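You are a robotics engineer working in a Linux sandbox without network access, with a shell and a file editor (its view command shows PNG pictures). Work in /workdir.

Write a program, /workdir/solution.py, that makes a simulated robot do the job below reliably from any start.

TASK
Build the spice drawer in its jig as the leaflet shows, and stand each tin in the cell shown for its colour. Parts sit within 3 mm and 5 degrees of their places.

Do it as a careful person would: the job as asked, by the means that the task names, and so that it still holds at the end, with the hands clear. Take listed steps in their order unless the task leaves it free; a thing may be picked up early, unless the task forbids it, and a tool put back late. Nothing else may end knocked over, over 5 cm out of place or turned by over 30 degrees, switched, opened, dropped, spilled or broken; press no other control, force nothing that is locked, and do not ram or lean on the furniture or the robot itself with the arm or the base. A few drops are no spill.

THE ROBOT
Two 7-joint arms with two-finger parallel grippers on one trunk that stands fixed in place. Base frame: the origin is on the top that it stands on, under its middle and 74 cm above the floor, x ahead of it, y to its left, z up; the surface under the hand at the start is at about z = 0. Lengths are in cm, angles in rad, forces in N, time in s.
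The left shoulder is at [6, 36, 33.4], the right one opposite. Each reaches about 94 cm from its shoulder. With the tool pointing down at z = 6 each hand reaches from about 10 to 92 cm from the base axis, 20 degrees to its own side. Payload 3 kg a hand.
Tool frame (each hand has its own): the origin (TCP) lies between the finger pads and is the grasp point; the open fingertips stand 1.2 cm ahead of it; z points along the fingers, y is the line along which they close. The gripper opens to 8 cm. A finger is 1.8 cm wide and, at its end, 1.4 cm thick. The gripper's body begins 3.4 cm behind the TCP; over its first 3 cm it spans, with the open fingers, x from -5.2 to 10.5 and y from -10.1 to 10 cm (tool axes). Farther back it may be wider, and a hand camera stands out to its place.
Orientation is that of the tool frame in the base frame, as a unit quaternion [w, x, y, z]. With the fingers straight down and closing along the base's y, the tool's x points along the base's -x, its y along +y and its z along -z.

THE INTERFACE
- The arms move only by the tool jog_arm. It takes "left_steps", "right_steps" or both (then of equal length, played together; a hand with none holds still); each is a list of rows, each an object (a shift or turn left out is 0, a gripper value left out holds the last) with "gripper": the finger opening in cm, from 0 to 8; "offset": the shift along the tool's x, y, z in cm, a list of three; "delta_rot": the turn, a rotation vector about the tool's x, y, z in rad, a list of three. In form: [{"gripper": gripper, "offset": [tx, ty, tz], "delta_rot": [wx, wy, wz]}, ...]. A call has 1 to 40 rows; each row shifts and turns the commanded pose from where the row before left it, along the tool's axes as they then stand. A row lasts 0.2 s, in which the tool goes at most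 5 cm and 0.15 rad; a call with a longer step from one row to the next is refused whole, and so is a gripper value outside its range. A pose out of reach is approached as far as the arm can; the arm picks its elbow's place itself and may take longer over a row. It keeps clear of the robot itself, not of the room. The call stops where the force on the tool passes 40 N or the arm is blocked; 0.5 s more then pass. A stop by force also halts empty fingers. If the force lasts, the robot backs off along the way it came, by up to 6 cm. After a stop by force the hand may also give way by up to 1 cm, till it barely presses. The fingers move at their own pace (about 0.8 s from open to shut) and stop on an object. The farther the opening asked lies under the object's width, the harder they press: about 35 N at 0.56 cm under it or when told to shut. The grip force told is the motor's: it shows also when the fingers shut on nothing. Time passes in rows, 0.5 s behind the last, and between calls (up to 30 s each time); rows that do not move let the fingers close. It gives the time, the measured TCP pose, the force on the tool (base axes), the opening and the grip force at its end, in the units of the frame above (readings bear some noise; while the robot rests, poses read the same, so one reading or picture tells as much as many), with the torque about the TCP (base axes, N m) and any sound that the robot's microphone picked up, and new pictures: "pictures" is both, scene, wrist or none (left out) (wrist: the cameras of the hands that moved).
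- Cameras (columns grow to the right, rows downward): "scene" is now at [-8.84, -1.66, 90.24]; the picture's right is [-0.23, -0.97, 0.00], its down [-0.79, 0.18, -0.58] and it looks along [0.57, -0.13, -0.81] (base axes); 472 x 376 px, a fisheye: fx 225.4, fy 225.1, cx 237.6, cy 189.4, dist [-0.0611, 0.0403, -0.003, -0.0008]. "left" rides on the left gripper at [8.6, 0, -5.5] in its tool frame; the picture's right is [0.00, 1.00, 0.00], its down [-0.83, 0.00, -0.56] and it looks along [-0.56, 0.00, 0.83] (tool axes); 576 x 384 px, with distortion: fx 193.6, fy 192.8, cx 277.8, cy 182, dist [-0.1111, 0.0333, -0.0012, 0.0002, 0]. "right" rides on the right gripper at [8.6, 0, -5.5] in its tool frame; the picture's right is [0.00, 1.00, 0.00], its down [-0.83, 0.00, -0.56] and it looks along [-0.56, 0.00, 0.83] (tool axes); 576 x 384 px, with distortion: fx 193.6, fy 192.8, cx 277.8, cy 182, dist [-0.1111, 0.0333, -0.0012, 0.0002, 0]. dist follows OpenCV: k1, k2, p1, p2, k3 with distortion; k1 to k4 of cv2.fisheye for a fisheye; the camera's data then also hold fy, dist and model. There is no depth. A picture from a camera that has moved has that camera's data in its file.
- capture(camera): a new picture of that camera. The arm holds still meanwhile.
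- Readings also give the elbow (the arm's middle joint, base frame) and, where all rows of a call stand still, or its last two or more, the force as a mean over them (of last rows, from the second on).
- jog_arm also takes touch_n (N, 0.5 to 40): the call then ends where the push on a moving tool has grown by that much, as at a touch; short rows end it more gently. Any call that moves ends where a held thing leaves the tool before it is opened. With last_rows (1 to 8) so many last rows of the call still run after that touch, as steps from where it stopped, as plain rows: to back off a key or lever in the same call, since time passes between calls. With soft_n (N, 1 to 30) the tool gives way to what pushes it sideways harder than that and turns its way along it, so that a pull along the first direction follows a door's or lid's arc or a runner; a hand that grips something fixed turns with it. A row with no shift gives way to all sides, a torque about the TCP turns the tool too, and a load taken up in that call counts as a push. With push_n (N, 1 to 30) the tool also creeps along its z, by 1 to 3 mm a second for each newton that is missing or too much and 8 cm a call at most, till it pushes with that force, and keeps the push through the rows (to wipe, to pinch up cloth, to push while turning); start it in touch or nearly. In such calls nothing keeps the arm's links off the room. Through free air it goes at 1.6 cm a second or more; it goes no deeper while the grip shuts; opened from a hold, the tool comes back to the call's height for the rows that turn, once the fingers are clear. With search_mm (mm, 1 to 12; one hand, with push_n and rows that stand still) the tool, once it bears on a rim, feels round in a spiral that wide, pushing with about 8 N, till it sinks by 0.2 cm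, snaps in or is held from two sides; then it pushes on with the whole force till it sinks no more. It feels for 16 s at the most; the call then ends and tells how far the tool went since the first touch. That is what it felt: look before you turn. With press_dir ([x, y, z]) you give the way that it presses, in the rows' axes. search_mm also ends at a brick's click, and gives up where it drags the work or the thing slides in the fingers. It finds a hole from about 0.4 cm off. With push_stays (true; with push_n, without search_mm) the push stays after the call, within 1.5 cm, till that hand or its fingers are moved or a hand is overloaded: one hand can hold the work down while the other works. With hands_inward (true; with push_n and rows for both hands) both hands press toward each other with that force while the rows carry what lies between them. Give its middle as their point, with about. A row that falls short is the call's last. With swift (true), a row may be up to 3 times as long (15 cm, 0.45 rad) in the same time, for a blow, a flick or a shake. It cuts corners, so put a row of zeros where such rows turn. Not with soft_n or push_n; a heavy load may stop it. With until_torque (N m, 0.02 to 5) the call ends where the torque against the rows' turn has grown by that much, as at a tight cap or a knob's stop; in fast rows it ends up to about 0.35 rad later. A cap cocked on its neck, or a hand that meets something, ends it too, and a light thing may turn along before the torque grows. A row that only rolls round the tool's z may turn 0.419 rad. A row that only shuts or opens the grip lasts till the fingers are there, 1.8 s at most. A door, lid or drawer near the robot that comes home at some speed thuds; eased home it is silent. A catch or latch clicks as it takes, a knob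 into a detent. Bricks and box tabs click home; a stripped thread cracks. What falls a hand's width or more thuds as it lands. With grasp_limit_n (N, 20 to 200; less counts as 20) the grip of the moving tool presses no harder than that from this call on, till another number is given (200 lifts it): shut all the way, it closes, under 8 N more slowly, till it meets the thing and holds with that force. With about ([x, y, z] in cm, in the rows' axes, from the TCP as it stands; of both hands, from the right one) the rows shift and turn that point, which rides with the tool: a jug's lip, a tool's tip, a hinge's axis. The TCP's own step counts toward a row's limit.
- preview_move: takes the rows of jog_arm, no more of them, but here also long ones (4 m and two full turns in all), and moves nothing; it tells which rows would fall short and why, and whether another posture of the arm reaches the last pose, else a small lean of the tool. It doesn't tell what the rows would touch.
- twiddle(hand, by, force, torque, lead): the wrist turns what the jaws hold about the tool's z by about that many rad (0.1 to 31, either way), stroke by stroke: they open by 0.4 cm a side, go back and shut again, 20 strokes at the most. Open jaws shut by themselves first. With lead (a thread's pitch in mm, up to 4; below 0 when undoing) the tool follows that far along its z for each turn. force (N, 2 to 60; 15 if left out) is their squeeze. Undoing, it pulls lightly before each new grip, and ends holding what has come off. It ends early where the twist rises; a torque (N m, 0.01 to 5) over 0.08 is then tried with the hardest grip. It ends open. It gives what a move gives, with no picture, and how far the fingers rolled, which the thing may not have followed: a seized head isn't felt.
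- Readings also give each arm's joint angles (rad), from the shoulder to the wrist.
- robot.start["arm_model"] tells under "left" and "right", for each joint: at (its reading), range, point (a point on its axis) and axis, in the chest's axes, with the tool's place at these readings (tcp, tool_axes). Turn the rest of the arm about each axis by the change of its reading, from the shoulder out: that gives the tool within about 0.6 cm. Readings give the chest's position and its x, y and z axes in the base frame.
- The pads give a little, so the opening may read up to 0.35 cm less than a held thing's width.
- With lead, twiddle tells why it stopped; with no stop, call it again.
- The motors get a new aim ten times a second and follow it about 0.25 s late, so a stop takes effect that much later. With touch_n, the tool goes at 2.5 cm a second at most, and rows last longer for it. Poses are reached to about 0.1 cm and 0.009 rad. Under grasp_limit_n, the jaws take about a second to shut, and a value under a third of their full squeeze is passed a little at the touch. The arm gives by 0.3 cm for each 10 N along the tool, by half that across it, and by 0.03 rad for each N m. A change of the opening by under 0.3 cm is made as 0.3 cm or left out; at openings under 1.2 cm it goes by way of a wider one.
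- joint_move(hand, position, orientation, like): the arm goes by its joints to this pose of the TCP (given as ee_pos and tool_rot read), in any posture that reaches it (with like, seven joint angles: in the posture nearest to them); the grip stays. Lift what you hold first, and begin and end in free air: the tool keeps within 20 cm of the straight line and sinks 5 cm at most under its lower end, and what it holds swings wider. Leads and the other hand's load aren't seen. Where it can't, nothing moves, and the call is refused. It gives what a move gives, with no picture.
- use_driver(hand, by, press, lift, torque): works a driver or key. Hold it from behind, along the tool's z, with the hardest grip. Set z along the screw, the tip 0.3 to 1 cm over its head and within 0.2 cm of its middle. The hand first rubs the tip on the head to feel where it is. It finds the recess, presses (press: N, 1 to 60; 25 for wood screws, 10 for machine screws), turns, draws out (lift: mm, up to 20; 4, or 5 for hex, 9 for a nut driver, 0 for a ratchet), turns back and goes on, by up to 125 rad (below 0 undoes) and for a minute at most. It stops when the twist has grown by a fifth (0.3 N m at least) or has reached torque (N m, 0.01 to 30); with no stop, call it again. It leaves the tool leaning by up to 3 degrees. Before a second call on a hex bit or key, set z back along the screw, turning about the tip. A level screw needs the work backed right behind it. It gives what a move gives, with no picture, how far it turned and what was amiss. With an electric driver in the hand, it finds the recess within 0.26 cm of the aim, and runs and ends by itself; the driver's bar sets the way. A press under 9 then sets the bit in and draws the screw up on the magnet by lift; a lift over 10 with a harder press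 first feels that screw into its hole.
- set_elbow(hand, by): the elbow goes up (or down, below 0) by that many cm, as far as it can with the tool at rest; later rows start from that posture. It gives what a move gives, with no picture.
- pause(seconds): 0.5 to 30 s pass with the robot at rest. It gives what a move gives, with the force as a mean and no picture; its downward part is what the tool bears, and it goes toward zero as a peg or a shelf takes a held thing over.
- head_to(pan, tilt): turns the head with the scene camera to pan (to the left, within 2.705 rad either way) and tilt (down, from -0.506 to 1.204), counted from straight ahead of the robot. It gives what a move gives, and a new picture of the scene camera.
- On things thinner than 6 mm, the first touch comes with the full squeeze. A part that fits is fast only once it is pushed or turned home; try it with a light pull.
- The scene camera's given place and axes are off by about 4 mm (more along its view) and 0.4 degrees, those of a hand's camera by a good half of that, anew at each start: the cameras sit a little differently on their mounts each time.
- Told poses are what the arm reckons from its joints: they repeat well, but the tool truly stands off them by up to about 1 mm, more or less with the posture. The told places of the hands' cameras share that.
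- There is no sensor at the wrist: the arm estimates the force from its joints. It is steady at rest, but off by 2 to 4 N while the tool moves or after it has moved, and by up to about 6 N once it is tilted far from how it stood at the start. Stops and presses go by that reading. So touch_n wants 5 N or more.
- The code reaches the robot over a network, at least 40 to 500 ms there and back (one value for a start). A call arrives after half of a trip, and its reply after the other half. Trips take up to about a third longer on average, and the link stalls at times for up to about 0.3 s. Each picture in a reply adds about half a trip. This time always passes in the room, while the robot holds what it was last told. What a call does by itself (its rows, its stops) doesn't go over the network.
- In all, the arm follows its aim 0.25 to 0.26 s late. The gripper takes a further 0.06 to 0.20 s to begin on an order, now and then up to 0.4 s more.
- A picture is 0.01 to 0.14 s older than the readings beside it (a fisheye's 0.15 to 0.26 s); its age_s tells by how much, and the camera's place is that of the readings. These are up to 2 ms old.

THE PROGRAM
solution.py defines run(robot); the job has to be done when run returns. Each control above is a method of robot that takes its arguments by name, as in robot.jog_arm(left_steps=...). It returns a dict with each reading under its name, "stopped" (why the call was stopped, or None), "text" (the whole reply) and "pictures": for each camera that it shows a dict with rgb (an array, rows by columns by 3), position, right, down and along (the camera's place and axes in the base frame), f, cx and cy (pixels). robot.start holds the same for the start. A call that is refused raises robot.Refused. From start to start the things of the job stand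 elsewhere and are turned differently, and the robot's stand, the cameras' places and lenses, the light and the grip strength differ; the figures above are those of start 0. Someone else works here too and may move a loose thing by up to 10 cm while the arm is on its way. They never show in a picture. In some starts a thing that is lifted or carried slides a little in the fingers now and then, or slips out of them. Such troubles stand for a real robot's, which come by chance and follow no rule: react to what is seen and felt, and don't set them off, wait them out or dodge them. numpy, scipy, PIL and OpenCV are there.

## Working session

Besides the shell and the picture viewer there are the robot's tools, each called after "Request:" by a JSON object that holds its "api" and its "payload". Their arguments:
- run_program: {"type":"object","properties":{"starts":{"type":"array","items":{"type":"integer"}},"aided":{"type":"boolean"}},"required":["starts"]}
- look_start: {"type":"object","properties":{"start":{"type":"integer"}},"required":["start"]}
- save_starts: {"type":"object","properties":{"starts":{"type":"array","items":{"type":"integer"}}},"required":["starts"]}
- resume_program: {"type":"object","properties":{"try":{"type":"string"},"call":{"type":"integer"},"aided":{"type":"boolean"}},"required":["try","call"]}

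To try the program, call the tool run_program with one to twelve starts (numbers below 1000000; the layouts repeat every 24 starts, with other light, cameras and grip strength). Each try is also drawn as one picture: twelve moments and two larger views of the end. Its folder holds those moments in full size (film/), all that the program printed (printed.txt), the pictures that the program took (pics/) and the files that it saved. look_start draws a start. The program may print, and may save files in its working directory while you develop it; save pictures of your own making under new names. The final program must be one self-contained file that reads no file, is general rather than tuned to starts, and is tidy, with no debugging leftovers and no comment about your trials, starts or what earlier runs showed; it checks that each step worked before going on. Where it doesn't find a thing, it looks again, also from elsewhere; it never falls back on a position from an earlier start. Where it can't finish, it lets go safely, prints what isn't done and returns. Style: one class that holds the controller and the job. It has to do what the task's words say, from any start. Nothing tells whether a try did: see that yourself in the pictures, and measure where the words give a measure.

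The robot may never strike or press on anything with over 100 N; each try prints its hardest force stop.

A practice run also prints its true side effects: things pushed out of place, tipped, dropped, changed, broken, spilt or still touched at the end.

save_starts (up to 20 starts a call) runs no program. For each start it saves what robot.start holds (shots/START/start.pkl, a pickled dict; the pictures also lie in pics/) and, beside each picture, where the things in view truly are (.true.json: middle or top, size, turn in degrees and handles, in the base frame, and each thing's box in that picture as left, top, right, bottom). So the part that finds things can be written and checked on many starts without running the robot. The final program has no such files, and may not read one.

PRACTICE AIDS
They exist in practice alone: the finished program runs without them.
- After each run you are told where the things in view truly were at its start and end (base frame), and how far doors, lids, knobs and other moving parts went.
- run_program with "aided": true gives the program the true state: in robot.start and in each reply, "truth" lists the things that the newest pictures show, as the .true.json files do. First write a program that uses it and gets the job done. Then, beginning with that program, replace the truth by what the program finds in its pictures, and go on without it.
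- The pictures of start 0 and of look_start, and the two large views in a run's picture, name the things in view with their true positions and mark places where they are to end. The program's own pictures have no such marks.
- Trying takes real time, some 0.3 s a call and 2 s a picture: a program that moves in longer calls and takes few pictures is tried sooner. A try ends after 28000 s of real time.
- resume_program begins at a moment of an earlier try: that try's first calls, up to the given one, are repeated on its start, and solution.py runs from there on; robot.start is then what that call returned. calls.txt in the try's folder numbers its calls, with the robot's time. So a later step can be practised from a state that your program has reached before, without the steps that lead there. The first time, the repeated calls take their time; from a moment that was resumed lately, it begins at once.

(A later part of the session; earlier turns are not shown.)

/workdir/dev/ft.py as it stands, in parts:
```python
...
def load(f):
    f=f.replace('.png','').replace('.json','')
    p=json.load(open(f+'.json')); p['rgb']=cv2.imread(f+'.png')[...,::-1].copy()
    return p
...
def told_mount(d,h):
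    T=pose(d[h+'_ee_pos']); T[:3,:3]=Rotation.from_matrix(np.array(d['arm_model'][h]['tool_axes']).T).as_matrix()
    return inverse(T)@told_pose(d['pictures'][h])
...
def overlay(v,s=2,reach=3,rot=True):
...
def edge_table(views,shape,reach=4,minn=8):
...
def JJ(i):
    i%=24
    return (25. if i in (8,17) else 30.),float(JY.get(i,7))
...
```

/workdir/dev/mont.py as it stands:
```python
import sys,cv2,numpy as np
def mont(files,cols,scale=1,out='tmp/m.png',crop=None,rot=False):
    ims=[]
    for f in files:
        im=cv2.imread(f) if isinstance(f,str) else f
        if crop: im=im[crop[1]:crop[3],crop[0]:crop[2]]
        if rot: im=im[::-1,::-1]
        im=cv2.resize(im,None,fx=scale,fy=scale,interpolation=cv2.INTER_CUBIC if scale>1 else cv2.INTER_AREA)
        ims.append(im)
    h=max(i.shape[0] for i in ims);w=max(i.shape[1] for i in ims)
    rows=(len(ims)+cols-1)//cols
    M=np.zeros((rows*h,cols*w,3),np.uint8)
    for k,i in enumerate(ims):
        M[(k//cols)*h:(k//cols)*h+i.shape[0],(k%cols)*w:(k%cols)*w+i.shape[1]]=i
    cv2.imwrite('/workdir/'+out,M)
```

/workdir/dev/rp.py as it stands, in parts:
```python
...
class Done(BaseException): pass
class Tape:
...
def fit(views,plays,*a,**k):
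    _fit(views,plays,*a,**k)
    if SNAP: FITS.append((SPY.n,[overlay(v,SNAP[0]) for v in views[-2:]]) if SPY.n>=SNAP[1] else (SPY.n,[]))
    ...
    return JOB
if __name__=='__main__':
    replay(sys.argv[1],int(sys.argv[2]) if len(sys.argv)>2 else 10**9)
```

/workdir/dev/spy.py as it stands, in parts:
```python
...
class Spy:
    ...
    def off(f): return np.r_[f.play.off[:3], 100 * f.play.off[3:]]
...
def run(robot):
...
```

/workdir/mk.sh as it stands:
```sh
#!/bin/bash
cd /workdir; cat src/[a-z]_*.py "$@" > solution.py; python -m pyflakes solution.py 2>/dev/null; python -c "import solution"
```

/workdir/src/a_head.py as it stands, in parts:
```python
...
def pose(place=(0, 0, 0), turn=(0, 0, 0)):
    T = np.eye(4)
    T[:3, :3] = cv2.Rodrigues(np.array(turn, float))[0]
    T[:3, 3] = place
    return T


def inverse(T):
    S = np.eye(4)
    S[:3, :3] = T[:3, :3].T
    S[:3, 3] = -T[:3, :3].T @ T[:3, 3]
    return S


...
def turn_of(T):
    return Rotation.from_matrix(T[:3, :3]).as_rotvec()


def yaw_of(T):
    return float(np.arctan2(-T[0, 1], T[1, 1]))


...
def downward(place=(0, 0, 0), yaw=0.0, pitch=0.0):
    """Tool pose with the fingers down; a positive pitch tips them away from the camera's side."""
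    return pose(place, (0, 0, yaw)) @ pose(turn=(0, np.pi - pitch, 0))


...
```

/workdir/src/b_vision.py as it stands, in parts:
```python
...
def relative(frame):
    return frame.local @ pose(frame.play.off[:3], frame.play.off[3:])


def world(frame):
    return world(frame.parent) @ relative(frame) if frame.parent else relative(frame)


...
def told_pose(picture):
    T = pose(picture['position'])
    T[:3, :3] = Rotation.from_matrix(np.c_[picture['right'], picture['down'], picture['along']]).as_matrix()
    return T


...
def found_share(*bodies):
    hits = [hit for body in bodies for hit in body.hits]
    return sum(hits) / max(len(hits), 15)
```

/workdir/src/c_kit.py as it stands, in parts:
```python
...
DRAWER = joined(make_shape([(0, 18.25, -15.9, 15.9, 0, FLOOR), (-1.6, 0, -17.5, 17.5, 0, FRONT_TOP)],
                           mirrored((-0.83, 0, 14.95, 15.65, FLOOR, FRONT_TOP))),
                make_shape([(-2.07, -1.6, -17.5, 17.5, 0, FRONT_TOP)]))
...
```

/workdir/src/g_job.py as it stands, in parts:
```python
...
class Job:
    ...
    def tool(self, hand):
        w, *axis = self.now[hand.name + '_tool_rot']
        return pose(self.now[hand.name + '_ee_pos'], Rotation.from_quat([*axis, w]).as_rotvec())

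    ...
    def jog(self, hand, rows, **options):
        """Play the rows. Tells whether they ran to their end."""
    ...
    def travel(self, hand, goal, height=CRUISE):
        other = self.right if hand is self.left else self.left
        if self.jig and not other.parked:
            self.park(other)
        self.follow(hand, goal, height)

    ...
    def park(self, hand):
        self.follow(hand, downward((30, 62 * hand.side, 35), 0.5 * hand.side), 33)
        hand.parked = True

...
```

```bash
cd /workdir && cat > dev/h1.py <<'EOF'
from rp import *
import copy,io,contextlib
CALLS=[]
_sh=Job.sight_held
def sh(self,hand,views,**k):
    r=_sh(self,hand,views,**k)
    if len(views)==1: CALLS.append((SPY.n,hand.load.name,copy.deepcopy((views[0],hand.play,hand.load.frame.play,self.built(),hand.load.seated,self.jig)),SPY.truth))
    return r
Job.sight_held=sh
for name in sys.argv[1:]:
    CALLS.clear()
    import rp
    with contextlib.redirect_stdout(io.StringIO()):
        rp.SPY=SPY=Spy(Tape(name)); 
        try: run(SPY)
        except Done: pass
    pickle.dump(CALLS,open(f'/workdir/tmp/held_{name}.pkl','wb'))
EOF
cat > dev/h2.py <<'EOF'
from ft import *
ims=[]
for name in sys.argv[1:]:
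    C=pickle.load(open(f'/workdir/tmp/held_{name}.pkl','rb')); seen={}
    for n,nm,(v,mp,hp,built,seated,jig),truth in C:
        seen[nm]=seen.get(nm,0)+1
        if seen[nm]>2: continue
        cal=mp.off.copy()
        v.camera.local=relative(v.camera); mp.off=np.zeros(6); mp.sigma=np.array([.1,.1,.1,.003,.003,.003])
        hp.off[[1,3,5]]=0; hp.sigma=np.array([.4,.01,.4,.001,.05,.001])
        fit([v],[mp,hp]+[f.play for f in built],(6,4,3,2,2))
        T=inverse(world(jig)@seated)@world(v.bodies[-1]); f=lambda o:np.r_[o[:3],100*o[3:]].round(2)
        print(name,n,nm[:10],'mount',f(mp.off),'held',f(hp.off),'jig',f(jig.play.off),'%.2f'%found_share(v.bodies[-1]),'miss',f(np.r_[T[:3,3],turn_of(T)]))
        if seen[nm]==1: ims.append(overlay(v,2)[100:,350:800])
mont(ims[:4],4,1,'tmp/a.png')
EOF
cd dev; python h1.py 014_start6 014_start0 & python h1.py 014_start8; wait; python h2.py 014_start6 014_start0 014_start8
```

```text
014_start6 52 left side mount [ 0.22 -0.05 -0.03  0.07 -0.1  -0.21] held [-0.01 -0.   -0.07  0.02 -0.6   0.  ] jig [0.13 0.15 0.   0.1  0.01 0.  ] 0.96 miss [-0.12 -0.15  7.78  0.17 -0.6   0.31]
014_start6 68 left side mount [ 0.22 -0.04 -0.02  0.11 -0.18 -0.18] held [-0.07 -0.   -0.09  0.02  0.7   0.  ] jig [ 0.12  0.14  0.01  0.13 -0.02  0.14] 0.91 miss [ 0.04 -0.11  6.8  -1.52  1.81 -1.37]
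014_start6 110 right side mount [ 0.19 -0.03  0.01  0.14  0.17  0.16] held [ 0.07 -0.   -0.14  0.01 -0.49  0.  ] jig [ 0.04  0.09  0.02 -0.1  -0.05  0.44] 0.98 miss [-0.04 -0.32  7.58  0.24 -0.68 -0.95]
014_start6 121 right side mount [ 0.2  -0.02 -0.01  0.21  0.11  0.16] held [-0.11 -0.   -0.14  0.01  3.26  0.02] jig [ 0.06  0.08  0.   -0.06 -0.08  0.24] 0.95 miss [-0.13 -0.25  6.89 -2.18  4.67 -0.38]
014_start0 64 left side mount [ 0.13 -0.01 -0.02 -0.01 -0.17 -0.38] held [ 0.16 -0.   -0.07  0.01 -1.64 -0.02] jig [ 0.03  0.1  -0.    0.16  0.02  0.18] 0.84 miss [ 0.04 -0.08  7.75 -0.19 -1.56 -0.04]
014_start0 70 left side mount [ 0.14 -0.01 -0.01 -0.02 -0.17 -0.54] held [ 0.13 -0.   -0.07  0.01 -0.5  -0.05] jig [0.01 0.09 0.   0.2  0.01 0.39] 0.90 miss [ 0.18 -0.03  6.93 -0.48 -0.61 -1.1 ]
014_start8 64 left side mount [-0.02 -0.04 -0.02  0.12 -0.13 -0.36] held [ 0.53  0.   -0.23 -0.   -2.97 -0.03] jig [ 0.02 -0.02  0.01  0.15 -0.03 -0.06] 0.91 miss [ 0.49  0.04  7.5   0.18 -2.42  0.11]
014_start8 72 left side mount [ 0.03  0.02 -0.02  0.09 -0.29 -0.  ] held [-0.01 -0.   -0.04  0.    1.85  0.02] jig [-0.02  0.06 -0.01  0.08 -0.05  0.03] 0.79 miss [ 0.03 -0.04  6.75 -0.05  3.   -0.48]
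014_start8 124 right side mount [-0.01 -0.05  0.07 -0.31  0.02 -0.25] held [ 0.01 -0.   -0.01  0.   -0.11 -0.04] jig [ 0.01  0.17  0.04 -0.04  0.14  0.38] 0.90 miss [ 0.11  0.01  7.59  0.53 -0.41  0.15]
014_start8 130 right side mount [-0.01 -0.05  0.06 -0.32  0.02 -0.31] held [-0.03 -0.   -0.05  0.    1.47 -0.04] jig [ 0.01  0.18  0.04 -0.02  0.14  0.35] 0.94 miss [ 0.01 -0.09  6.79 -0.27  1.62  0.08]
014_start8 194 back mount [-0.02 -0.01 -0.09  0.06 -0.16 -0.05] held [-0.23 -0.   -0.    0.    5.32 -0.01] jig [ 0.2  -0.17 -0.03 -0.02  0.02  0.02] 0.77 miss [-0.1   0.13  4.63  0.17  5.55 -0.36]
014_start8 196 back mount [-0.    0.01 -0.07 -0.03 -0.22 -0.08] held [-0.06 -0.    0.11  0.    2.44  0.01] jig [ 0.18 -0.08 -0.03  0.01 -0.02 -0.08] 0.72 miss [ 0.15  0.08  5.84 -0.    1.98 -0.29]
014_start8 347 rear long  mount [-0.01  0.06 -0.    0.06 -0.03 -0.13] held [ 0.14 -0.    0.11  0.01 -5.96 -0.02] jig [ 0.29  0.13 -0.02 -0.06  0.05  0.32] 0.96 miss [ 0.4   0.05  4.56  0.73 -5.41 -0.15]
014_start8 349 rear long  mount [-0.02  0.06  0.01 -0.08  0.04 -0.06] held [ 0.06 -0.    0.16 -0.   -4.36 -0.02] jig [ 0.31  0.14 -0.02 -0.    0.06  0.22] 0.99 miss [ 0.4  -0.02  5.73  0.64 -3.22  0.35]
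014_start8 528 front long mount [ 0.01 -0.06  0.08  0.05 -0.36 -0.43] held [ 0.03 -0.   -0.19  0.   -5.7  -0.02] jig [ 0.44 -0.02  0.06  0.03 -0.21  0.1 ] 0.94 miss [ 0.31  0.02  5.12  0.52 -3.08 -0.44]
014_start8 530 front long mount [ 0.   -0.05  0.06  0.19 -0.28 -0.31] held [ 0.02 -0.   -0.18  0.   -5.6  -0.02] jig [ 0.38 -0.02  0.05 -0.04 -0.14  0.11] 0.95 miss [ 0.26  0.05  6.37  0.59 -2.77 -0.39]
```

View /workdir/tmp/a.png

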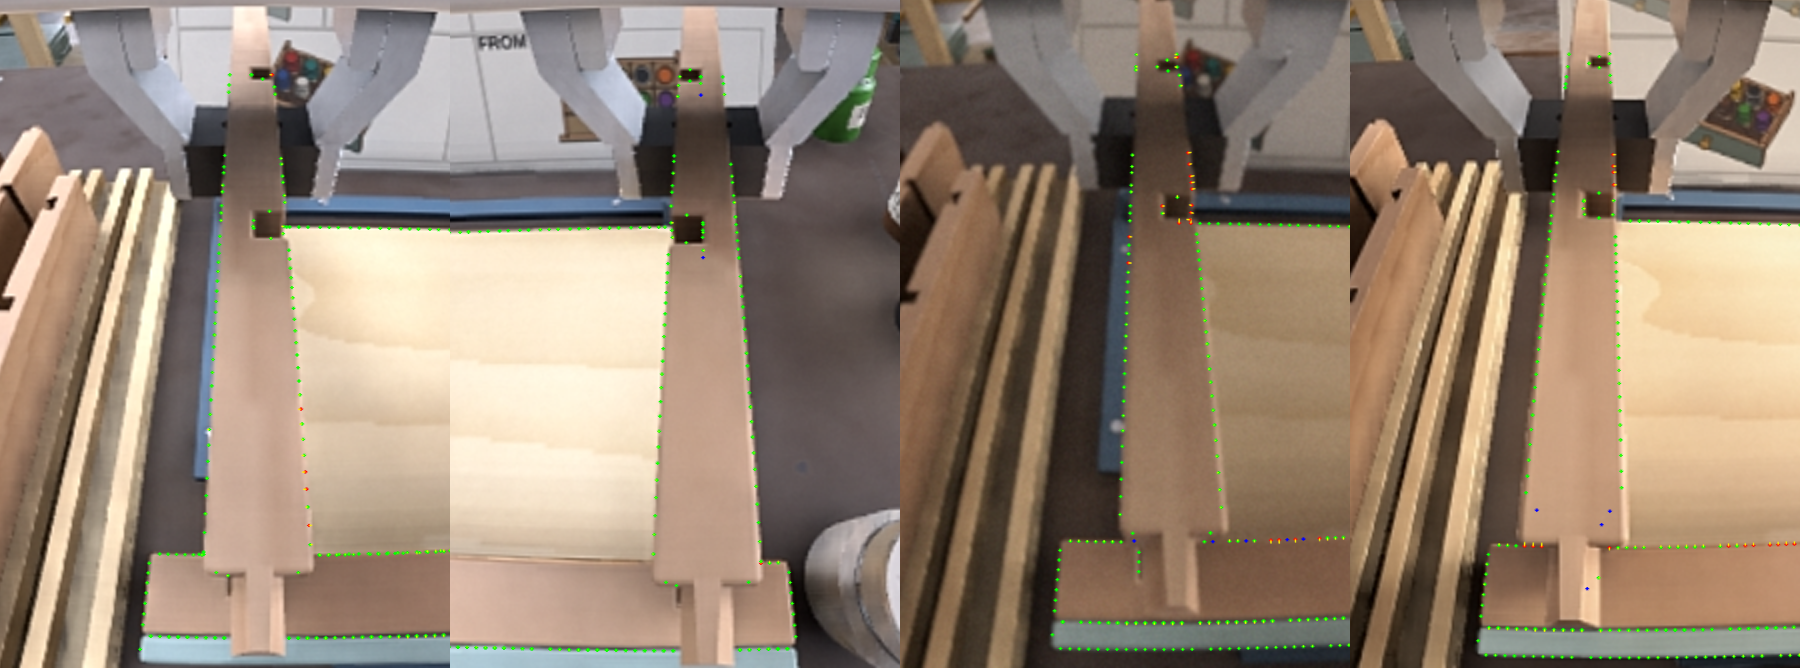

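```bash
cd /workdir && cat > dev/h3.py <<'EOF'
from rp import *
import copy,io,contextlib,rp
S={}
_fit0=fit
def fit(views,plays,*a,**k):
    if len(views)==9 and 'v' not in S: S['v']=views; S['p']=plays; raise Done()
    _fit0(views,plays,*a,**k)
f=lambda o:np.r_[o[:3],100*o[3:]].round(2)
ims=[]
for name in sys.argv[1:]:
    S.clear(); i=int(name.split('start')[1])
    with contextlib.redirect_stdout(io.StringIO()):
        SPY=Spy(Tape(name))
        try: run(SPY)
        except Done: pass
    V=S['v']; J=JOB
    _fit0(V,S['p'],(6,4,3,2)); print(name,'plain: jig',world(J.jig)[:2,3]-JJ(i),'L',f(J.left.play.off),'sd',f(J.left.play.error))
    for v in V: print('    ',v.tool.local[:3,3],'%.2f'%yaw_of(v.tool.local),f(v.tool.play.off),'%.2f'%found_share(J.jig))
    J.jig.local=pose((*JJ(i),0)); J.jig.play.off[:]=0
    for v in V: v.tool.play.sigma=np.array([.1,.1,.1,.002,.002,.002])
    _fit0(V,S['p'][1:],(6,4,3,2)); print('  true jig: L',f(J.left.play.off),'sd',f(J.left.play.error))
    for v in V: T=world(v.tool)@inverse(v.tool.local); print('    ',v.tool.local[:3,3],'%.2f'%yaw_of(v.tool.local),f(np.r_[world(v.tool)[:3,3]-v.tool.local[:3,3],turn_of(T)]))
    if not ims: ims=[overlay(v,1.5) for v in V[5:]]
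    edge_table(V[5:],DRAWER,3,25)
mont(ims,2,1,'tmp/a.png')
EOF
cd dev; python h3.py 014_start6
```

```text
Traceback (most recent call last):
  File "/workdir/dev/h3.py", line 16, in <module>
    V=S['v']; J=JOB
      ~^^^^^
KeyError: 'v'
```

View /workdir/tmp/a.png

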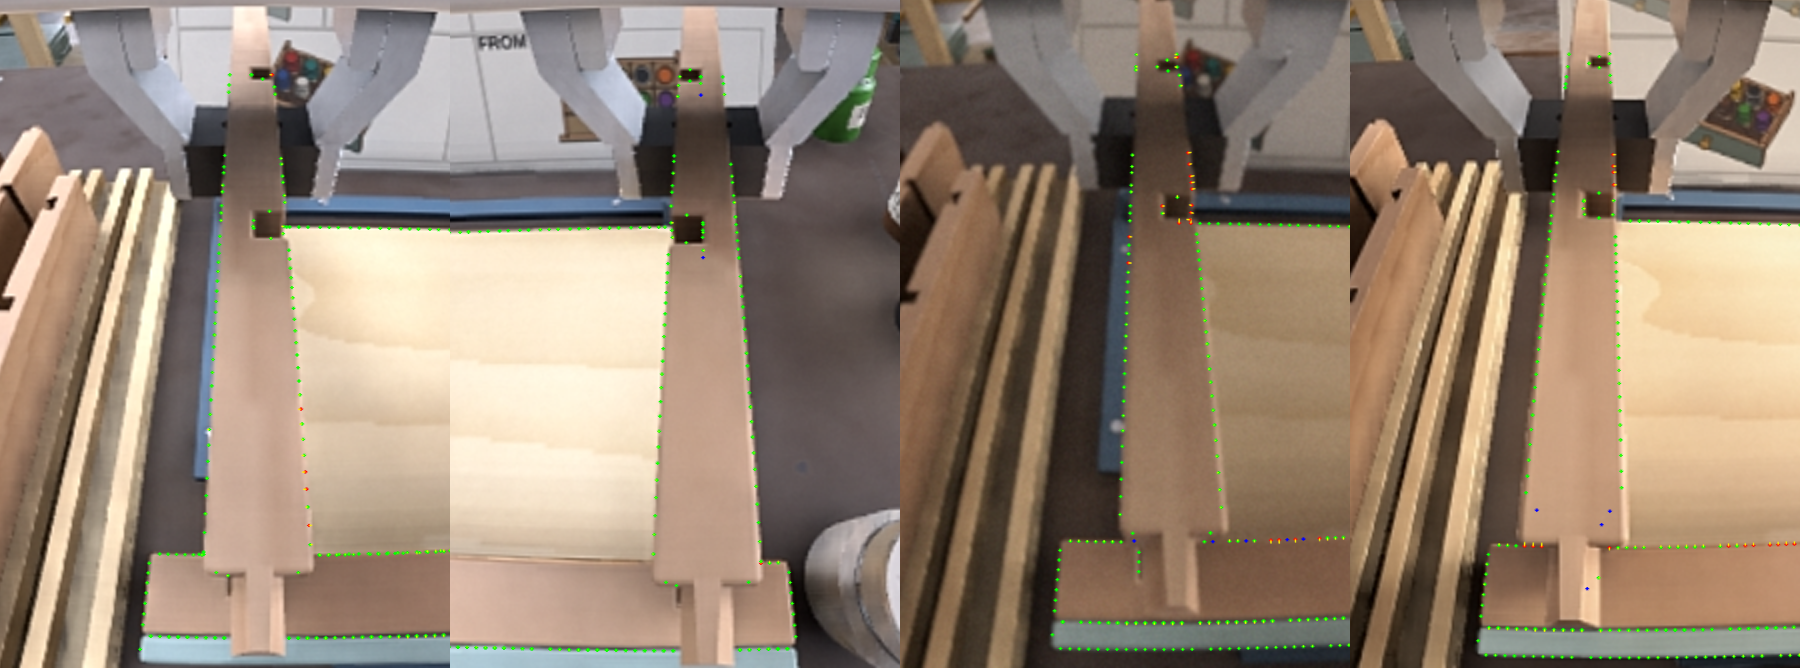

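```bash
cd /workdir/dev && sed -i "s|^from ft import \*|exec(open('/workdir/dev/ft.py').read())|; s|^if __name__=='__main__':|if sys.argv[0].endswith('rp.py'):|" rp.py && sed -i "s|^from rp import \*|exec(open('/workdir/dev/rp.py').read())|; s|contextlib,rp|contextlib|" h3.py && python h3.py 014_start6
```

```text
014_start6 plain: jig [ 0.02 -0.19] L [-0.1   0.06  0.07 -0.06  0.3  -0.  ] sd [0.05 0.04 0.03 0.13 0.13 0.15]
     [ 37.95 -48.03  33.01] 0.00 [-0.02  0.01 -0.   -0.01 -0.03  0.05] 0.89
     [ 56.04 -42.03  32.89] 0.00 [ 0.02  0.02  0.01  0.    0.03 -0.08] 0.89
     [ 54.04 -12.01  33.04] -0.00 [ 0.02 -0.    0.01  0.01  0.07 -0.04] 0.89
     [ 33.   -14.97  32.94] -0.00 [-0.03 -0.   -0.01 -0.   -0.07  0.  ] 0.89
     [32.97  9.99 33.03] 0.00 [-0.01  0.03 -0.02 -0.06  0.    0.  ] 0.89
     [ 39.94 -17.28  13.88] 0.00 [ 0.1   0.05  0.01 -0.01  0.13 -0.07] 0.89
     [39.01 -5.42 13.99] 0.87 [-0.07 -0.13 -0.02  0.07 -0.11  0.02] 0.89
     [43.9  -3.29 21.97] 0.01 [ 0.07  0.03  0.01 -0.08  0.11  0.  ] 0.89
     [39.09  2.81 14.04] -1.58 [-0.1   0.01  0.01  0.01 -0.14 -0.  ] 0.89
  true jig: L [ 0.04  0.04  0.04 -0.06  0.2   0.15] sd [0.06 0.05 0.05 0.14 0.14 0.12]
     [ 37.95 -48.03  33.01] 0.00 [ 0.03  0.03 -0.02 -0.01  0.01 -0.03]
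     [ 56.04 -42.03  32.89] 0.00 [-0.06  0.05 -0.03  0.01  0.02  0.07]
     [ 54.04 -12.01  33.04] -0.00 [-0.03 -0.   -0.02  0.02  0.03 -0.  ]
     [ 33.   -14.97  32.94] -0.00 [ 0.08  0.03 -0.01  0.04 -0.06  0.01]
     [32.97  9.99 33.03] 0.00 [ 0.04  0.1   0.01  0.11  0.01 -0.06]
     [ 39.94 -17.28  13.88] 0.00 [-0.12  0.1  -0.03 -0.    0.13  0.08]
     [39.01 -5.42 13.99] 0.87 [ 0.25  0.06  0.02  0.12 -0.11 -0.01]
     [43.9  -3.29 21.97] 0.01 [-0.08  0.07 -0.01  0.09  0.06 -0.02]
     [39.09  2.81 14.04] -1.58 [-0.1   0.02  0.   -0.06  0.1  -0.08]
x [  9.12 -15.9    0.8 ] 114 shift [-0.   -0.02 -0.05] sd [0.13 0.02 0.04] mad 0.08
x [ 9.12 15.9   0.8 ] 118 shift [-0.    0.01 -0.03] sd [0.13 0.01 0.02] mad 0.15
y [ 0.  -0.   0.8] 211 shift [ 0.02 -0.    0.02] sd [0.01 0.13 0.04] mad 0.26
y [18.25 -0.    0.8 ] 128 shift [ 0.16  0.   -0.1 ] sd [0.04 0.13 0.06] mad 0.13
y [-1.6 -0.   8.2] 111 shift [-0.  0.  0.] sd [0.02 0.13 0.03] mad 0.09
y [ 0.  -0.   8.2] 179 shift [-0.   -0.   -0.02] sd [0.01 0.13 0.02] mad 0.22
z [  0.  -17.5   4.1] 25 shift [-0.03 -0.02  0.  ] sd [0.05 0.12 0.13] mad 0.20
z [ 0.  17.5  4.1] 27 shift [-0.02 -0.02  0.  ] sd [0.03 0.03 0.13] mad 0.10
y [-2.07 -0.    8.2 ] 72 shift [-0.  0. -0.] sd [0.05 0.13 0.05] mad 0.08
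y [-1.6 -0.   8.2] 111 shift [-0.  0.  0.] sd [0.02 0.13 0.03] mad 0.09
```

View /workdir/tmp/a.png

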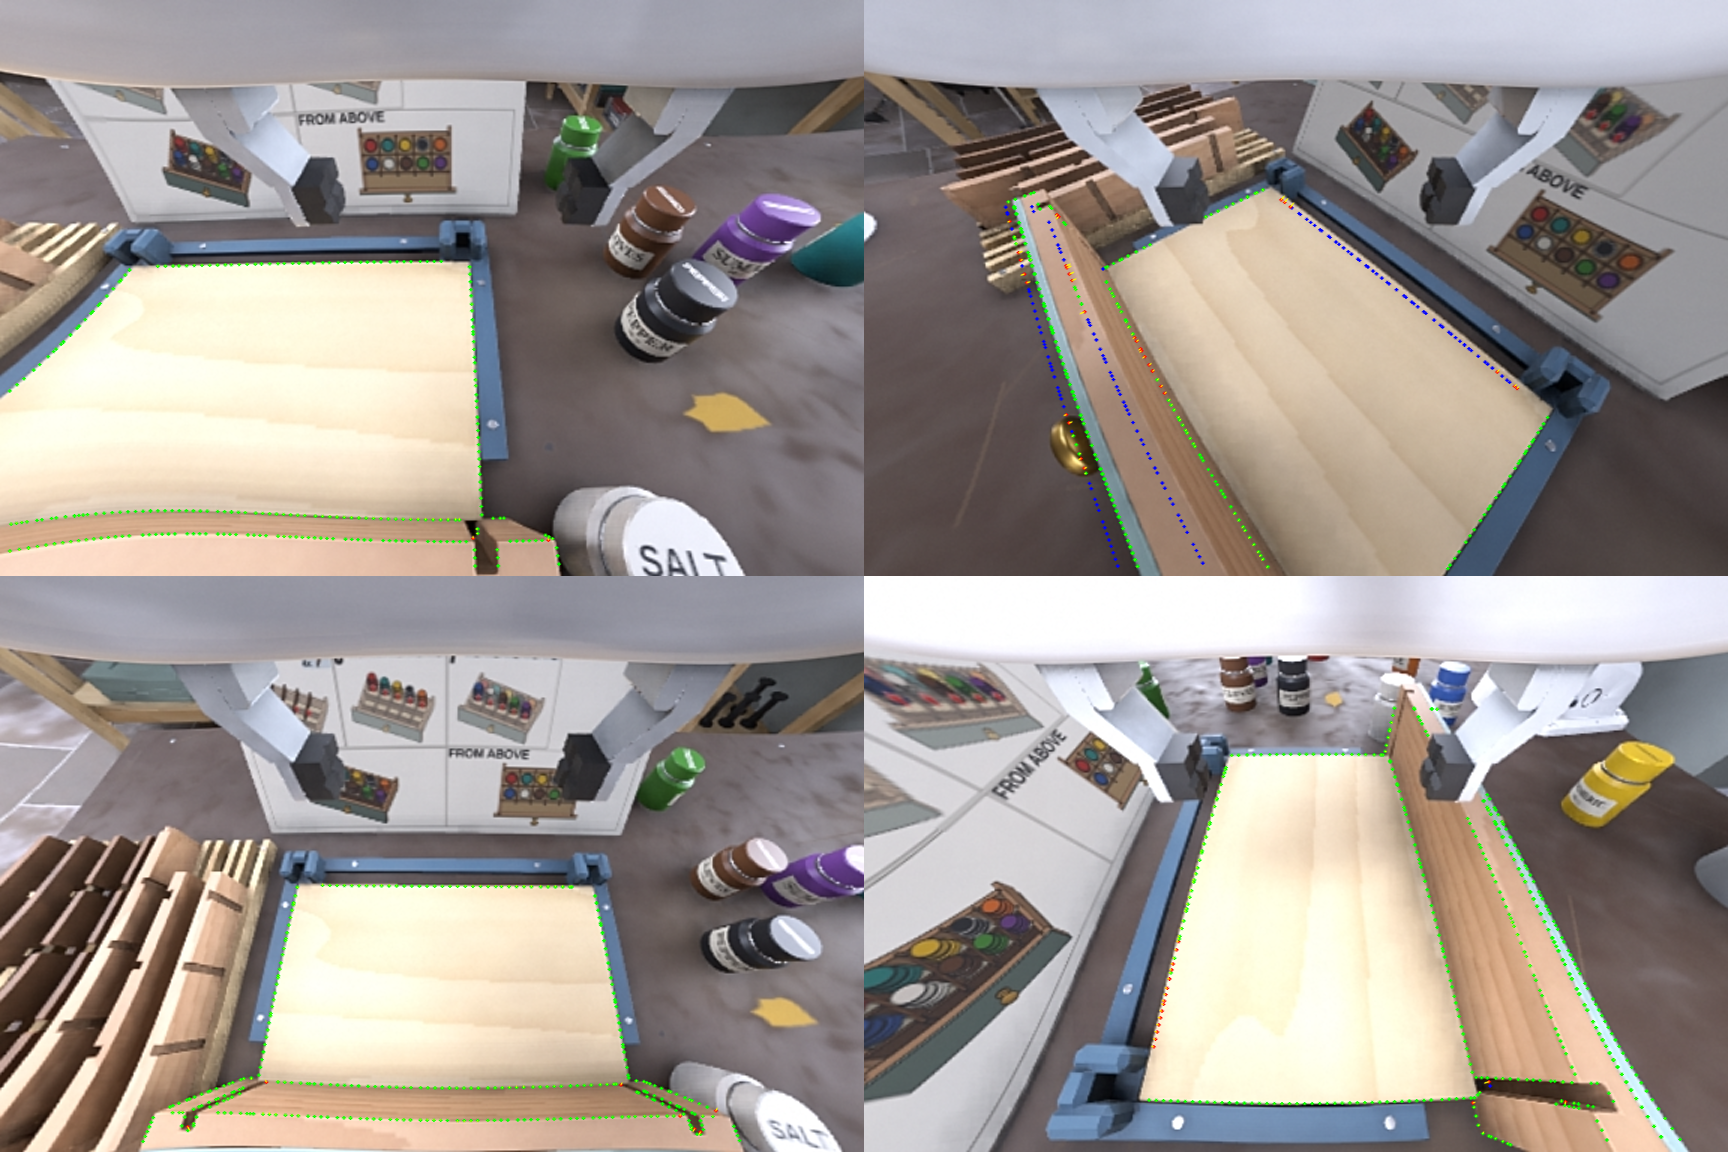

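```bash
cd /workdir/dev && cat > h4.py <<'EOF'
exec(open('/workdir/dev/rp.py').read())
name,a,b=sys.argv[1],int(sys.argv[2]),int(sys.argv[3])
st,log=pickle.load(open(f'/workdir/runs/{name}/log.pkl','rb'))
def tool(r):
    w,*ax=r['left_tool_rot']; return pose(r['left_ee_pos'],Rotation.from_quat([*ax,w]).as_rotvec())
prev=st; E=np.zeros(3); M=told_mount(st,'left')
np.set_printoptions(precision=2,formatter={'float':lambda x:'%5.2f'%x})
for k,(n,kw,r) in enumerate(log,1):
    if n=='capture' and a<=k<=b and 'left' in r['pictures']:
        T=told_pose(r['pictures']['left'])@inverse(M); print(k,'   pic',T[:3,3],'tilt',100*turn_of(T@inverse(downward(yaw=round(yaw_of(T)/np.pi*2)*np.pi/2))))
    if n!='jog_arm': continue
    if 'left_steps' in kw and a<=k<=b:
        T=tool(prev); C=T.copy()
        for row in kw['left_steps']: C=C@pose(row.get('offset',(0,0,0)),row.get('delta_rot',(0,0,0)))
        N=tool(r); d=N[:3,3]-C[:3,3]; E+=d*(not r['stopped'])
        print(k,len(kw['left_steps']),'cmd',C[:3,3]-T[:3,3],100*turn_of(C@inverse(T)),'err',d,'cum',E,'F',r['left_wrist_force'],r['left_torque'],'STOP' if r['stopped'] else '')
    prev=r
EOF
python h4.py 014_start6 43 76
```

```text
43 13 cmd [-12.94 32.67 -5.27] [-0.02 26.09 -0.41] err [-0.07  0.03  0.05] cum [-0.07  0.03  0.05] F [-0.3, -0.1, -0.2] [0.09, 0.08, 0.14] 
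44    pic [36.01 18.33  9.80] tilt [ 0.21  0.28 -0.17]
45 1 cmd [ 0.32 -0.08 -2.28] [-0.20 -0.40  0.26] err [ 0.07 -0.01  0.08] cum [-0.00  0.01  0.13] F [-0.9, -0.3, -0.8] [-0.12, -0.05, 0.03] 
46 5 cmd [-0.07  0.01 -2.38] [-0.40  0.60 -0.74] err [ 0.01  0.03 -0.06] cum [ 0.01  0.04  0.06] F [-0.6, 0.2, -1.0] [-0.01, 0.02, -0.02] 
47 1 cmd [ 0.00  0.00  0.00] [ 0.00  0.00  0.00] err [-0.05  0.08  0.04] cum [-0.04  0.12  0.10] F [-2.0, 2.4, -0.6] [0.13, -0.39, 0.15] 
48 5 cmd [ 0.00  0.00  6.85] [ 0.00  0.00  0.00] err [-0.04 -0.02 -0.02] cum [-0.08  0.10  0.08] F [0.1, -0.3, -1.8] [-0.12, 0.15, -0.01] 
50 4 cmd [ 2.28 -6.24  1.29] [ 0.40 -0.40  0.59] err [ 0.02 -0.03 -0.04] cum [-0.07  0.07  0.04] F [-0.4, -0.3, 0.1] [-0.03, 0.06, 0.07] 
51 1 cmd [-0.00  0.00 -0.06] [ 0.00  0.00  0.00] err [ 0.00  0.01  0.07] cum [-0.07  0.08  0.11] F [-0.4, -0.5, 0.3] [-0.03, 0.05, 0.07] 
52    pic [38.56 12.11 13.25] tilt [ 0.26  0.01  0.50]
53 1 cmd [ 0.19  0.03 -0.03] [-0.73 -0.67 -1.09] err [ 0.02 -0.01 -0.03] cum [-0.05  0.07  0.08] F [-0.7, -0.3, -0.3] [-0.03, 0.0, 0.06] 
54 1 cmd [-0.01  0.02  0.04] [ 0.00  0.00  0.00] err [ 0.01 -0.03 -0.03] cum [-0.04  0.04  0.05] F [-0.8, -0.4, -0.2] [-0.02, -0.01, 0.06] 
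55 1 cmd [-0.01  0.03  0.03] [ 0.00  0.00  0.00] err [-0.01 -0.02  0.04] cum [-0.04  0.03  0.09] F [-1.0, -0.6, -0.2] [0.01, 0.05, 0.13] 
56 1 cmd [ 0.01  0.02 -0.04] [ 0.00  0.00  0.00] err [-0.01 -0.02  0.01] cum [-0.05  0.01  0.10] F [-1.0, -0.6, -0.3] [0.0, 0.06, 0.14] 
57    pic [38.76 12.12 13.24] tilt [-0.52 -0.90 -0.39]
58 1 cmd [-0.05  0.09  0.02] [-0.75  1.26 -0.30] err [-0.01 -0.04 -0.04] cum [-0.06 -0.02  0.06] F [-1.2, -0.9, -0.5] [0.08, -0.11, 0.12] 
59 1 cmd [ 0.03  0.04  0.05] [ 0.00  0.00  0.00] err [-0.05  0.10 -0.01] cum [-0.11  0.08  0.05] F [-1.1, -0.7, -1.1] [0.01, -0.06, 0.0] 
60 1 cmd [ 0.05 -0.10  0.01] [ 0.00  0.00  0.00] err [ 0.07 -0.02  0.06] cum [-0.05  0.07  0.11] F [-0.9, -0.4, -0.9] [-0.02, -0.03, -0.05] 
61 1 cmd [-0.07  0.02 -0.06] [ 0.00  0.00  0.00] err [-0.02 -0.01 -0.02] cum [-0.07  0.06  0.09] F [0.0, 0.5, -1.7] [-0.04, 0.05, 0.0] 
62    pic [38.72 12.21 13.26] tilt [-1.32  0.60 -0.94]
63 1 cmd [-0.02  0.02  0.03] [-0.08 -0.19  0.48] err [ 0.03 -0.01 -0.03] cum [-0.04  0.05  0.06] F [0.1, 0.5, -1.7] [-0.05, 0.06, 0.0] 
64 1 cmd [ 0.01  0.02  0.04] [ 0.00  0.00  0.00] err [-0.01 -0.03  0.05] cum [-0.05  0.03  0.11] F [-0.2, 0.5, -1.9] [-0.04, 0.02, -0.08] 
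65 1 cmd [ 0.01  0.03 -0.05] [ 0.00  0.00  0.00] err [-0.01 -0.04  0.02] cum [-0.05 -0.01  0.12] F [-0.2, 0.5, -1.9] [-0.06, 0.02, -0.08] 
66 1 cmd [ 0.01  0.04 -0.02] [ 0.00  0.00  0.00] err [ 0.00  0.07 -0.01] cum [-0.05  0.07  0.11] F [0.0, 0.3, -1.4] [-0.01, -0.02, -0.15] 
67 8 cmd [ 0.00  0.00 -1.10] [ 0.00  0.00  0.00] err [ 0.09 -0.04  0.12] cum [ 0.04  0.03  0.23] F [2.0, 0.6, 2.7] [-0.02, 0.24, -0.1] 
68    pic [38.80 12.24 12.30] tilt [-1.40  1.09 -1.03]
69 3 cmd [ 0.00  0.00  1.20] [ 0.00  0.00  0.00] err [-0.09  0.00 -0.16] cum [-0.05  0.03  0.07] F [-0.3, -0.6, -2.1] [0.03, 0.1, 0.04] 
70    pic [38.73 12.26 13.34] tilt [-1.33  0.57 -0.94]
71 1 cmd [-0.11 -0.05 -0.10] [ 0.38 -1.78  0.40] err [-0.03 -0.07 -0.06] cum [-0.08 -0.04  0.01] F [-0.7, -0.2, -1.7] [0.0, 0.01, -0.07] 
72 1 cmd [ 0.04  0.07  0.07] [ 0.00  0.00  0.00] err [ 0.03  0.12  0.03] cum [-0.05  0.07  0.04] F [0.2, -0.2, -2.3] [0.05, 0.21, 0.01] 
73 1 cmd [-0.03 -0.12 -0.03] [ 0.00  0.00  0.00] err [-0.04 -0.07 -0.00] cum [-0.10  0.00  0.04] F [0.2, -0.2, -1.6] [0.01, 0.13, 0.09] 
74 1 cmd [ 0.04  0.07  0.00] [ 0.00  0.00  0.00] err [ 0.04  0.07 -0.03] cum [-0.06  0.07  0.01] F [0.0, -0.5, -1.5] [0.01, 0.15, -0.06] 
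75    pic [38.67 12.25 13.23] tilt [-1.08 -1.65 -0.38]
76 1 cmd [-0.07 -0.02  0.04] [-0.17  0.46  0.04] err [-0.03 -0.02 -0.00] cum [-0.09  0.05  0.00] F [-0.8, 0.1, -1.2] [-0.01, 0.0, 0.06] 
```

```bash
cd /workdir && cat > dev/x1.py <<'EOF'
def script(job):
    h=job.left; job.park(job.right); rng=np.random.default_rng(0)
    np.set_printoptions(formatter={'float':lambda x:'%5.2f'%x})
    for place,yaw in (((38.6,12.3,13.3),0),((41.3,-3,9.4),-np.pi/2)):
        G=downward(place,yaw); job.travel(h,G); R=G[:3,:3]
        def path(pts,**k):
            pts=np.array(pts,float); job.jog(h,[{'offset':(R.T@d).tolist()} for d in np.diff(pts,axis=0)],**k)
            return job.tool(h)[:3,3]-place-pts[-1]
        def line(a,b,n): return list(np.linspace(a,b,n+1))
        O=np.zeros(3); D=np.array([0,0,-1.]); U=np.array([0,0,1.])
        def rep(name,fn):
            A=[];B=[];C=[]
            for k in range(6):
                a=k*np.pi/3; d=np.array([np.cos(a),np.sin(a),rng.uniform(-.5,.5)])*.6
                path(line(O,d,1)); A.append(fn(d)); B.append(path(line(O,.5*D,4),touch_n=10)); C.append(path(line(.5*D,1.5*D,7),touch_n=10)); path(line(1.5*D,O,2))
            print(name,*['| %s sd %s'%(np.mean(X,0),np.std(X,0)) for X in (A,B,C)])
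        rep('1row  ',lambda d:path(line(d,O,1)))
        rep('6rows ',lambda d:path(line(d,O,6)))
        rep('above ',lambda d:path(line(d,U,1)+line(U,O,6)[1:]))
        V=np.array([.4,.4,1.])
        rep('slant ',lambda d:path(line(d,V,2)+line(V,O,6)[1:]))
        rep('spiral',lambda d:path([d]+[np.array([np.cos(k*1.57)*.3*(1-k/12),np.sin(k*1.57)*.3*(1-k/12),1-k/12]) for k in range(13)]))
EOF
./mk.sh dev/spy.py dev/x1.py
```

```text
(no output)
```

Request:
{"api": "run_program", "payload": {"starts": [6,13], "aided": true}}

```text
start 6: the program ran to its end; ended at 541 s after 306 calls; force stops 0; side effects: none; picture: runs/015_start6/film.png
truly, at the start (base frame, cm): drawer side middle [37.1, 18.5, 3.2], turned 0.0 degrees; drawer side middle [37.1, 22.2, 3.2], turned 0.0 degrees; drawer back middle [37.5, 25.9, 3.2], turned 0.0 degrees; long divider middle [37.5, 29.6, 2.4], turned 0.0 degrees; long divider middle [37.5, 33.3, 2.4], turned 0.0 degrees; short divider middle [29.0, 37.0, 2.4], turned 0.0 degrees; short divider middle [29.0, 40.7, 2.4], turned 0.0 degrees; short divider middle [45.9, 37.0, 2.4], turned 0.0 degrees; short divider middle [45.9, 40.7, 2.4], turned 0.0 degrees; paprika tin middle [37.5, -55.6, 3.5], turned 14.0 degrees; sage tin middle [48.4, -52.8, 3.5], turned 61.0 degrees; turmeric tin middle [9.8, -10.8, 3.5], turned 91.0 degrees; pepper tin middle [41.3, -32.2, 3.5], turned -156.0 degrees; mace tin middle [22.1, -47.5, 3.5], turned 97.0 degrees; juniper tin middle [20.7, -30.0, 3.5], turned -160.0 degrees; salt tin middle [29.1, -25.1, 3.5], turned -96.0 degrees
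truly, at the end (base frame, cm): drawer side middle [37.1, 18.5, 3.2], turned 0.0 degrees; drawer side middle [37.1, 22.2, 3.2], turned 0.0 degrees; drawer back middle [37.5, 25.9, 3.2], turned 0.0 degrees; long divider middle [37.5, 29.6, 2.4], turned 0.0 degrees; long divider middle [37.5, 33.3, 2.4], turned 0.0 degrees; short divider middle [29.0, 37.0, 2.4], turned 0.0 degrees; short divider middle [29.0, 40.7, 2.4], turned 0.0 degrees; short divider middle [45.9, 37.0, 2.4], turned 0.0 degrees; short divider middle [45.9, 40.7, 2.4], turned 0.0 degrees; paprika tin middle [37.5, -55.6, 3.5], turned 14.0 degrees; sage tin middle [48.4, -52.8, 3.5], turned 61.0 degrees; turmeric tin middle [9.8, -10.8, 3.5], turned 91.0 degrees; pepper tin middle [41.3, -32.2, 3.5], turned -156.0 degrees; mace tin middle [22.1, -47.5, 3.5], turned 97.0 degrees; juniper tin middle [20.7, -30.0, 3.5], turned -160.0 degrees; salt tin middle [29.1, -25.1, 3.5], turned -96.0 degrees
END 0 0 cpu 0

start 13: the program ran to its end; ended at 450 s after 306 calls; force stops 0; side effects: none; picture: runs/015_start13/film.png
truly, at the start (base frame, cm): drawer side middle [37.1, 18.5, 3.2], turned 0.0 degrees; drawer side middle [37.1, 22.2, 3.2], turned 0.0 degrees; drawer back middle [37.5, 25.9, 3.2], turned 0.0 degrees; long divider middle [37.5, 29.6, 2.4], turned 0.0 degrees; long divider middle [37.5, 33.3, 2.4], turned 0.0 degrees; short divider middle [29.0, 37.0, 2.4], turned 0.0 degrees; short divider middle [29.0, 40.7, 2.4], turned 0.0 degrees; short divider middle [45.9, 37.0, 2.4], turned 0.0 degrees; short divider middle [45.9, 40.7, 2.4], turned 0.0 degrees; paprika tin middle [20.0, -35.8, 3.5], turned -86.0 degrees; sage tin middle [35.4, -37.7, 3.5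], turned 59.0 degrees; turmeric tin middle [14.6, 4.8, 3.5], turned 145.0 degrees; pepper tin middle [62.3, -43.7, 3.5], turned -58.0 degrees; mace tin middle [33.2, -26.6, 3.5], turned -36.0 degrees; juniper tin middle [45.2, -26.7, 3.5], turned -141.0 degrees; salt tin middle [21.4, -26.7, 3.5], turned -1.0 degrees
truly, at the end (base frame, cm): drawer side middle [37.1, 18.5, 3.2], turned 0.0 degrees; drawer side middle [37.1, 22.2, 3.2], turned 0.0 degrees; drawer back middle [37.5, 25.9, 3.2], turned 0.0 degrees; long divider middle [37.5, 29.6, 2.4], turned 0.0 degrees; long divider middle [37.5, 33.3, 2.4], turned 0.0 degrees; short divider middle [29.0, 37.0, 2.4], turned 0.0 degrees; short divider middle [29.0, 40.7, 2.4], turned 0.0 degrees; short divider middle [45.9, 37.0, 2.4], turned 0.0 degrees; short divider middle [45.9, 40.7, 2.4], turned 0.0 degrees; paprika tin middle [20.0, -35.8, 3.5], turned -86.0 degrees; sage tin middle [35.4, -37.7, 3.5], turned 59.0 degrees; turmeric tin middle [14.6, 4.8, 3.5], turned 145.0 degrees; pepper tin middle [62.3, -43.7, 3.5], turned -58.0 degrees; mace tin middle [33.2, -26.6, 3.5], turned -36.0 degrees; juniper tin middle [45.2, -26.7, 3.5], turned -141.0 degrees; salt tin middle [21.4, -26.7, 3.5], turned -1.0 degrees
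END 0 0 cpu 0
```

```bash
cd /workdir && cat runs/015_start*/trace.txt
```

```text
1row   | [-0.02  0.01  0.10] sd [ 0.02  0.02  0.07] | [ 0.00 -0.00  0.14] sd [ 0.03  0.03  0.08] | [ 0.02 -0.00  0.15] sd [ 0.01  0.02  0.06]
6rows  | [ 0.00 -0.03  0.38] sd [ 0.02  0.02  0.12] | [ 0.02 -0.01  0.42] sd [ 0.01  0.02  0.12] | [ 0.02 -0.02  0.44] sd [ 0.02  0.02  0.09]
above  | [ 0.02 -0.01  0.57] sd [ 0.02  0.03  0.03] | [ 0.00 -0.01  0.61] sd [ 0.02  0.03  0.02] | [ 0.03 -0.01  0.65] sd [ 0.01  0.02  0.03]
slant  | [-0.08 -0.07  0.69] sd [ 0.03  0.06  0.03] | [-0.08 -0.06  0.70] sd [ 0.04  0.04  0.03] | [-0.05 -0.05  0.72] sd [ 0.03  0.03  0.03]
spiral | [-0.12 -0.17  1.00] sd [ 0.02  0.02  0.13] | [-0.12 -0.18  1.03] sd [ 0.02  0.03  0.14] | [-0.13 -0.15  1.07] sd [ 0.01  0.04  0.14]
1row   | [ 0.03  0.01  0.17] sd [ 0.04  0.02  0.09] | [ 0.01 -0.00  0.21] sd [ 0.02  0.03  0.06] | [ 0.05 -0.01  0.21] sd [ 0.01  0.02  0.08]
6rows  | [ 0.02  0.00  0.38] sd [ 0.02  0.02  0.06] | [ 0.04 -0.02  0.40] sd [ 0.02  0.02  0.07] | [ 0.04 -0.02  0.40] sd [ 0.01  0.03  0.08]
above  | [ 0.04  0.01  0.55] sd [ 0.02  0.02  0.02] | [ 0.05  0.01  0.57] sd [ 0.01  0.01  0.03] | [ 0.04  0.00  0.57] sd [ 0.03  0.01  0.04]
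slant  | [-0.05 -0.05  0.63] sd [ 0.04  0.01  0.03] | [-0.06 -0.07  0.66] sd [ 0.03  0.02  0.06] | [-0.04 -0.06  0.67] sd [ 0.03  0.03  0.03]
spiral | [-0.11 -0.14  0.99] sd [ 0.03  0.02  0.15] | [-0.08 -0.13  0.99] sd [ 0.02  0.02  0.14] | [-0.06 -0.16  1.03] sd [ 0.02  0.02  0.13]
1row   | [ 0.01  0.04  0.11] sd [ 0.02  0.02  0.10] | [ 0.02  0.03  0.13] sd [ 0.02  0.03  0.06] | [ 0.02 -0.01  0.13] sd [ 0.02  0.03  0.06]
6rows  | [ 0.02  0.01  0.38] sd [ 0.02  0.03  0.09] | [ 0.03  0.00  0.41] sd [ 0.02  0.02  0.09] | [ 0.01  0.01  0.43] sd [ 0.01  0.03  0.11]
above  | [ 0.01  0.00  0.57] sd [ 0.02  0.01  0.05] | [ 0.00 -0.00  0.61] sd [ 0.01  0.01  0.04] | [ 0.01  0.01  0.63] sd [ 0.01  0.02  0.05]
slant  | [-0.06 -0.04  0.72] sd [ 0.04  0.05  0.03] | [-0.08 -0.04  0.73] sd [ 0.04  0.05  0.03] | [-0.06 -0.06  0.74] sd [ 0.04  0.04  0.05]
spiral | [-0.13 -0.16  1.05] sd [ 0.04  0.04  0.15] | [-0.13 -0.15  1.04] sd [ 0.03  0.02  0.14] | [-0.13 -0.14  1.07] sd [ 0.02  0.04  0.14]
1row   | [ 0.03  0.02  0.08] sd [ 0.03  0.04  0.06] | [ 0.04  0.02  0.08] sd [ 0.02  0.02  0.08] | [ 0.03  0.03  0.12] sd [ 0.01  0.01  0.07]
6rows  | [ 0.06  0.01  0.29] sd [ 0.04  0.02  0.05] | [ 0.04 -0.01  0.29] sd [ 0.03  0.02  0.06] | [ 0.01  0.00  0.33] sd [ 0.02  0.02  0.06]
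above  | [ 0.03  0.04  0.44] sd [ 0.02  0.02  0.03] | [ 0.06  0.02  0.49] sd [ 0.02  0.02  0.03] | [ 0.03  0.03  0.49] sd [ 0.02  0.02  0.03]
slant  | [-0.04 -0.03  0.52] sd [ 0.05  0.04  0.03] | [-0.03 -0.04  0.59] sd [ 0.05  0.05  0.04] | [-0.04 -0.03  0.58] sd [ 0.04  0.05  0.03]
spiral | [-0.11 -0.12  0.88] sd [ 0.03  0.02  0.14] | [-0.10 -0.12  0.90] sd [ 0.01  0.03  0.13] | [-0.08 -0.14  0.93] sd [ 0.04  0.03  0.14]
```

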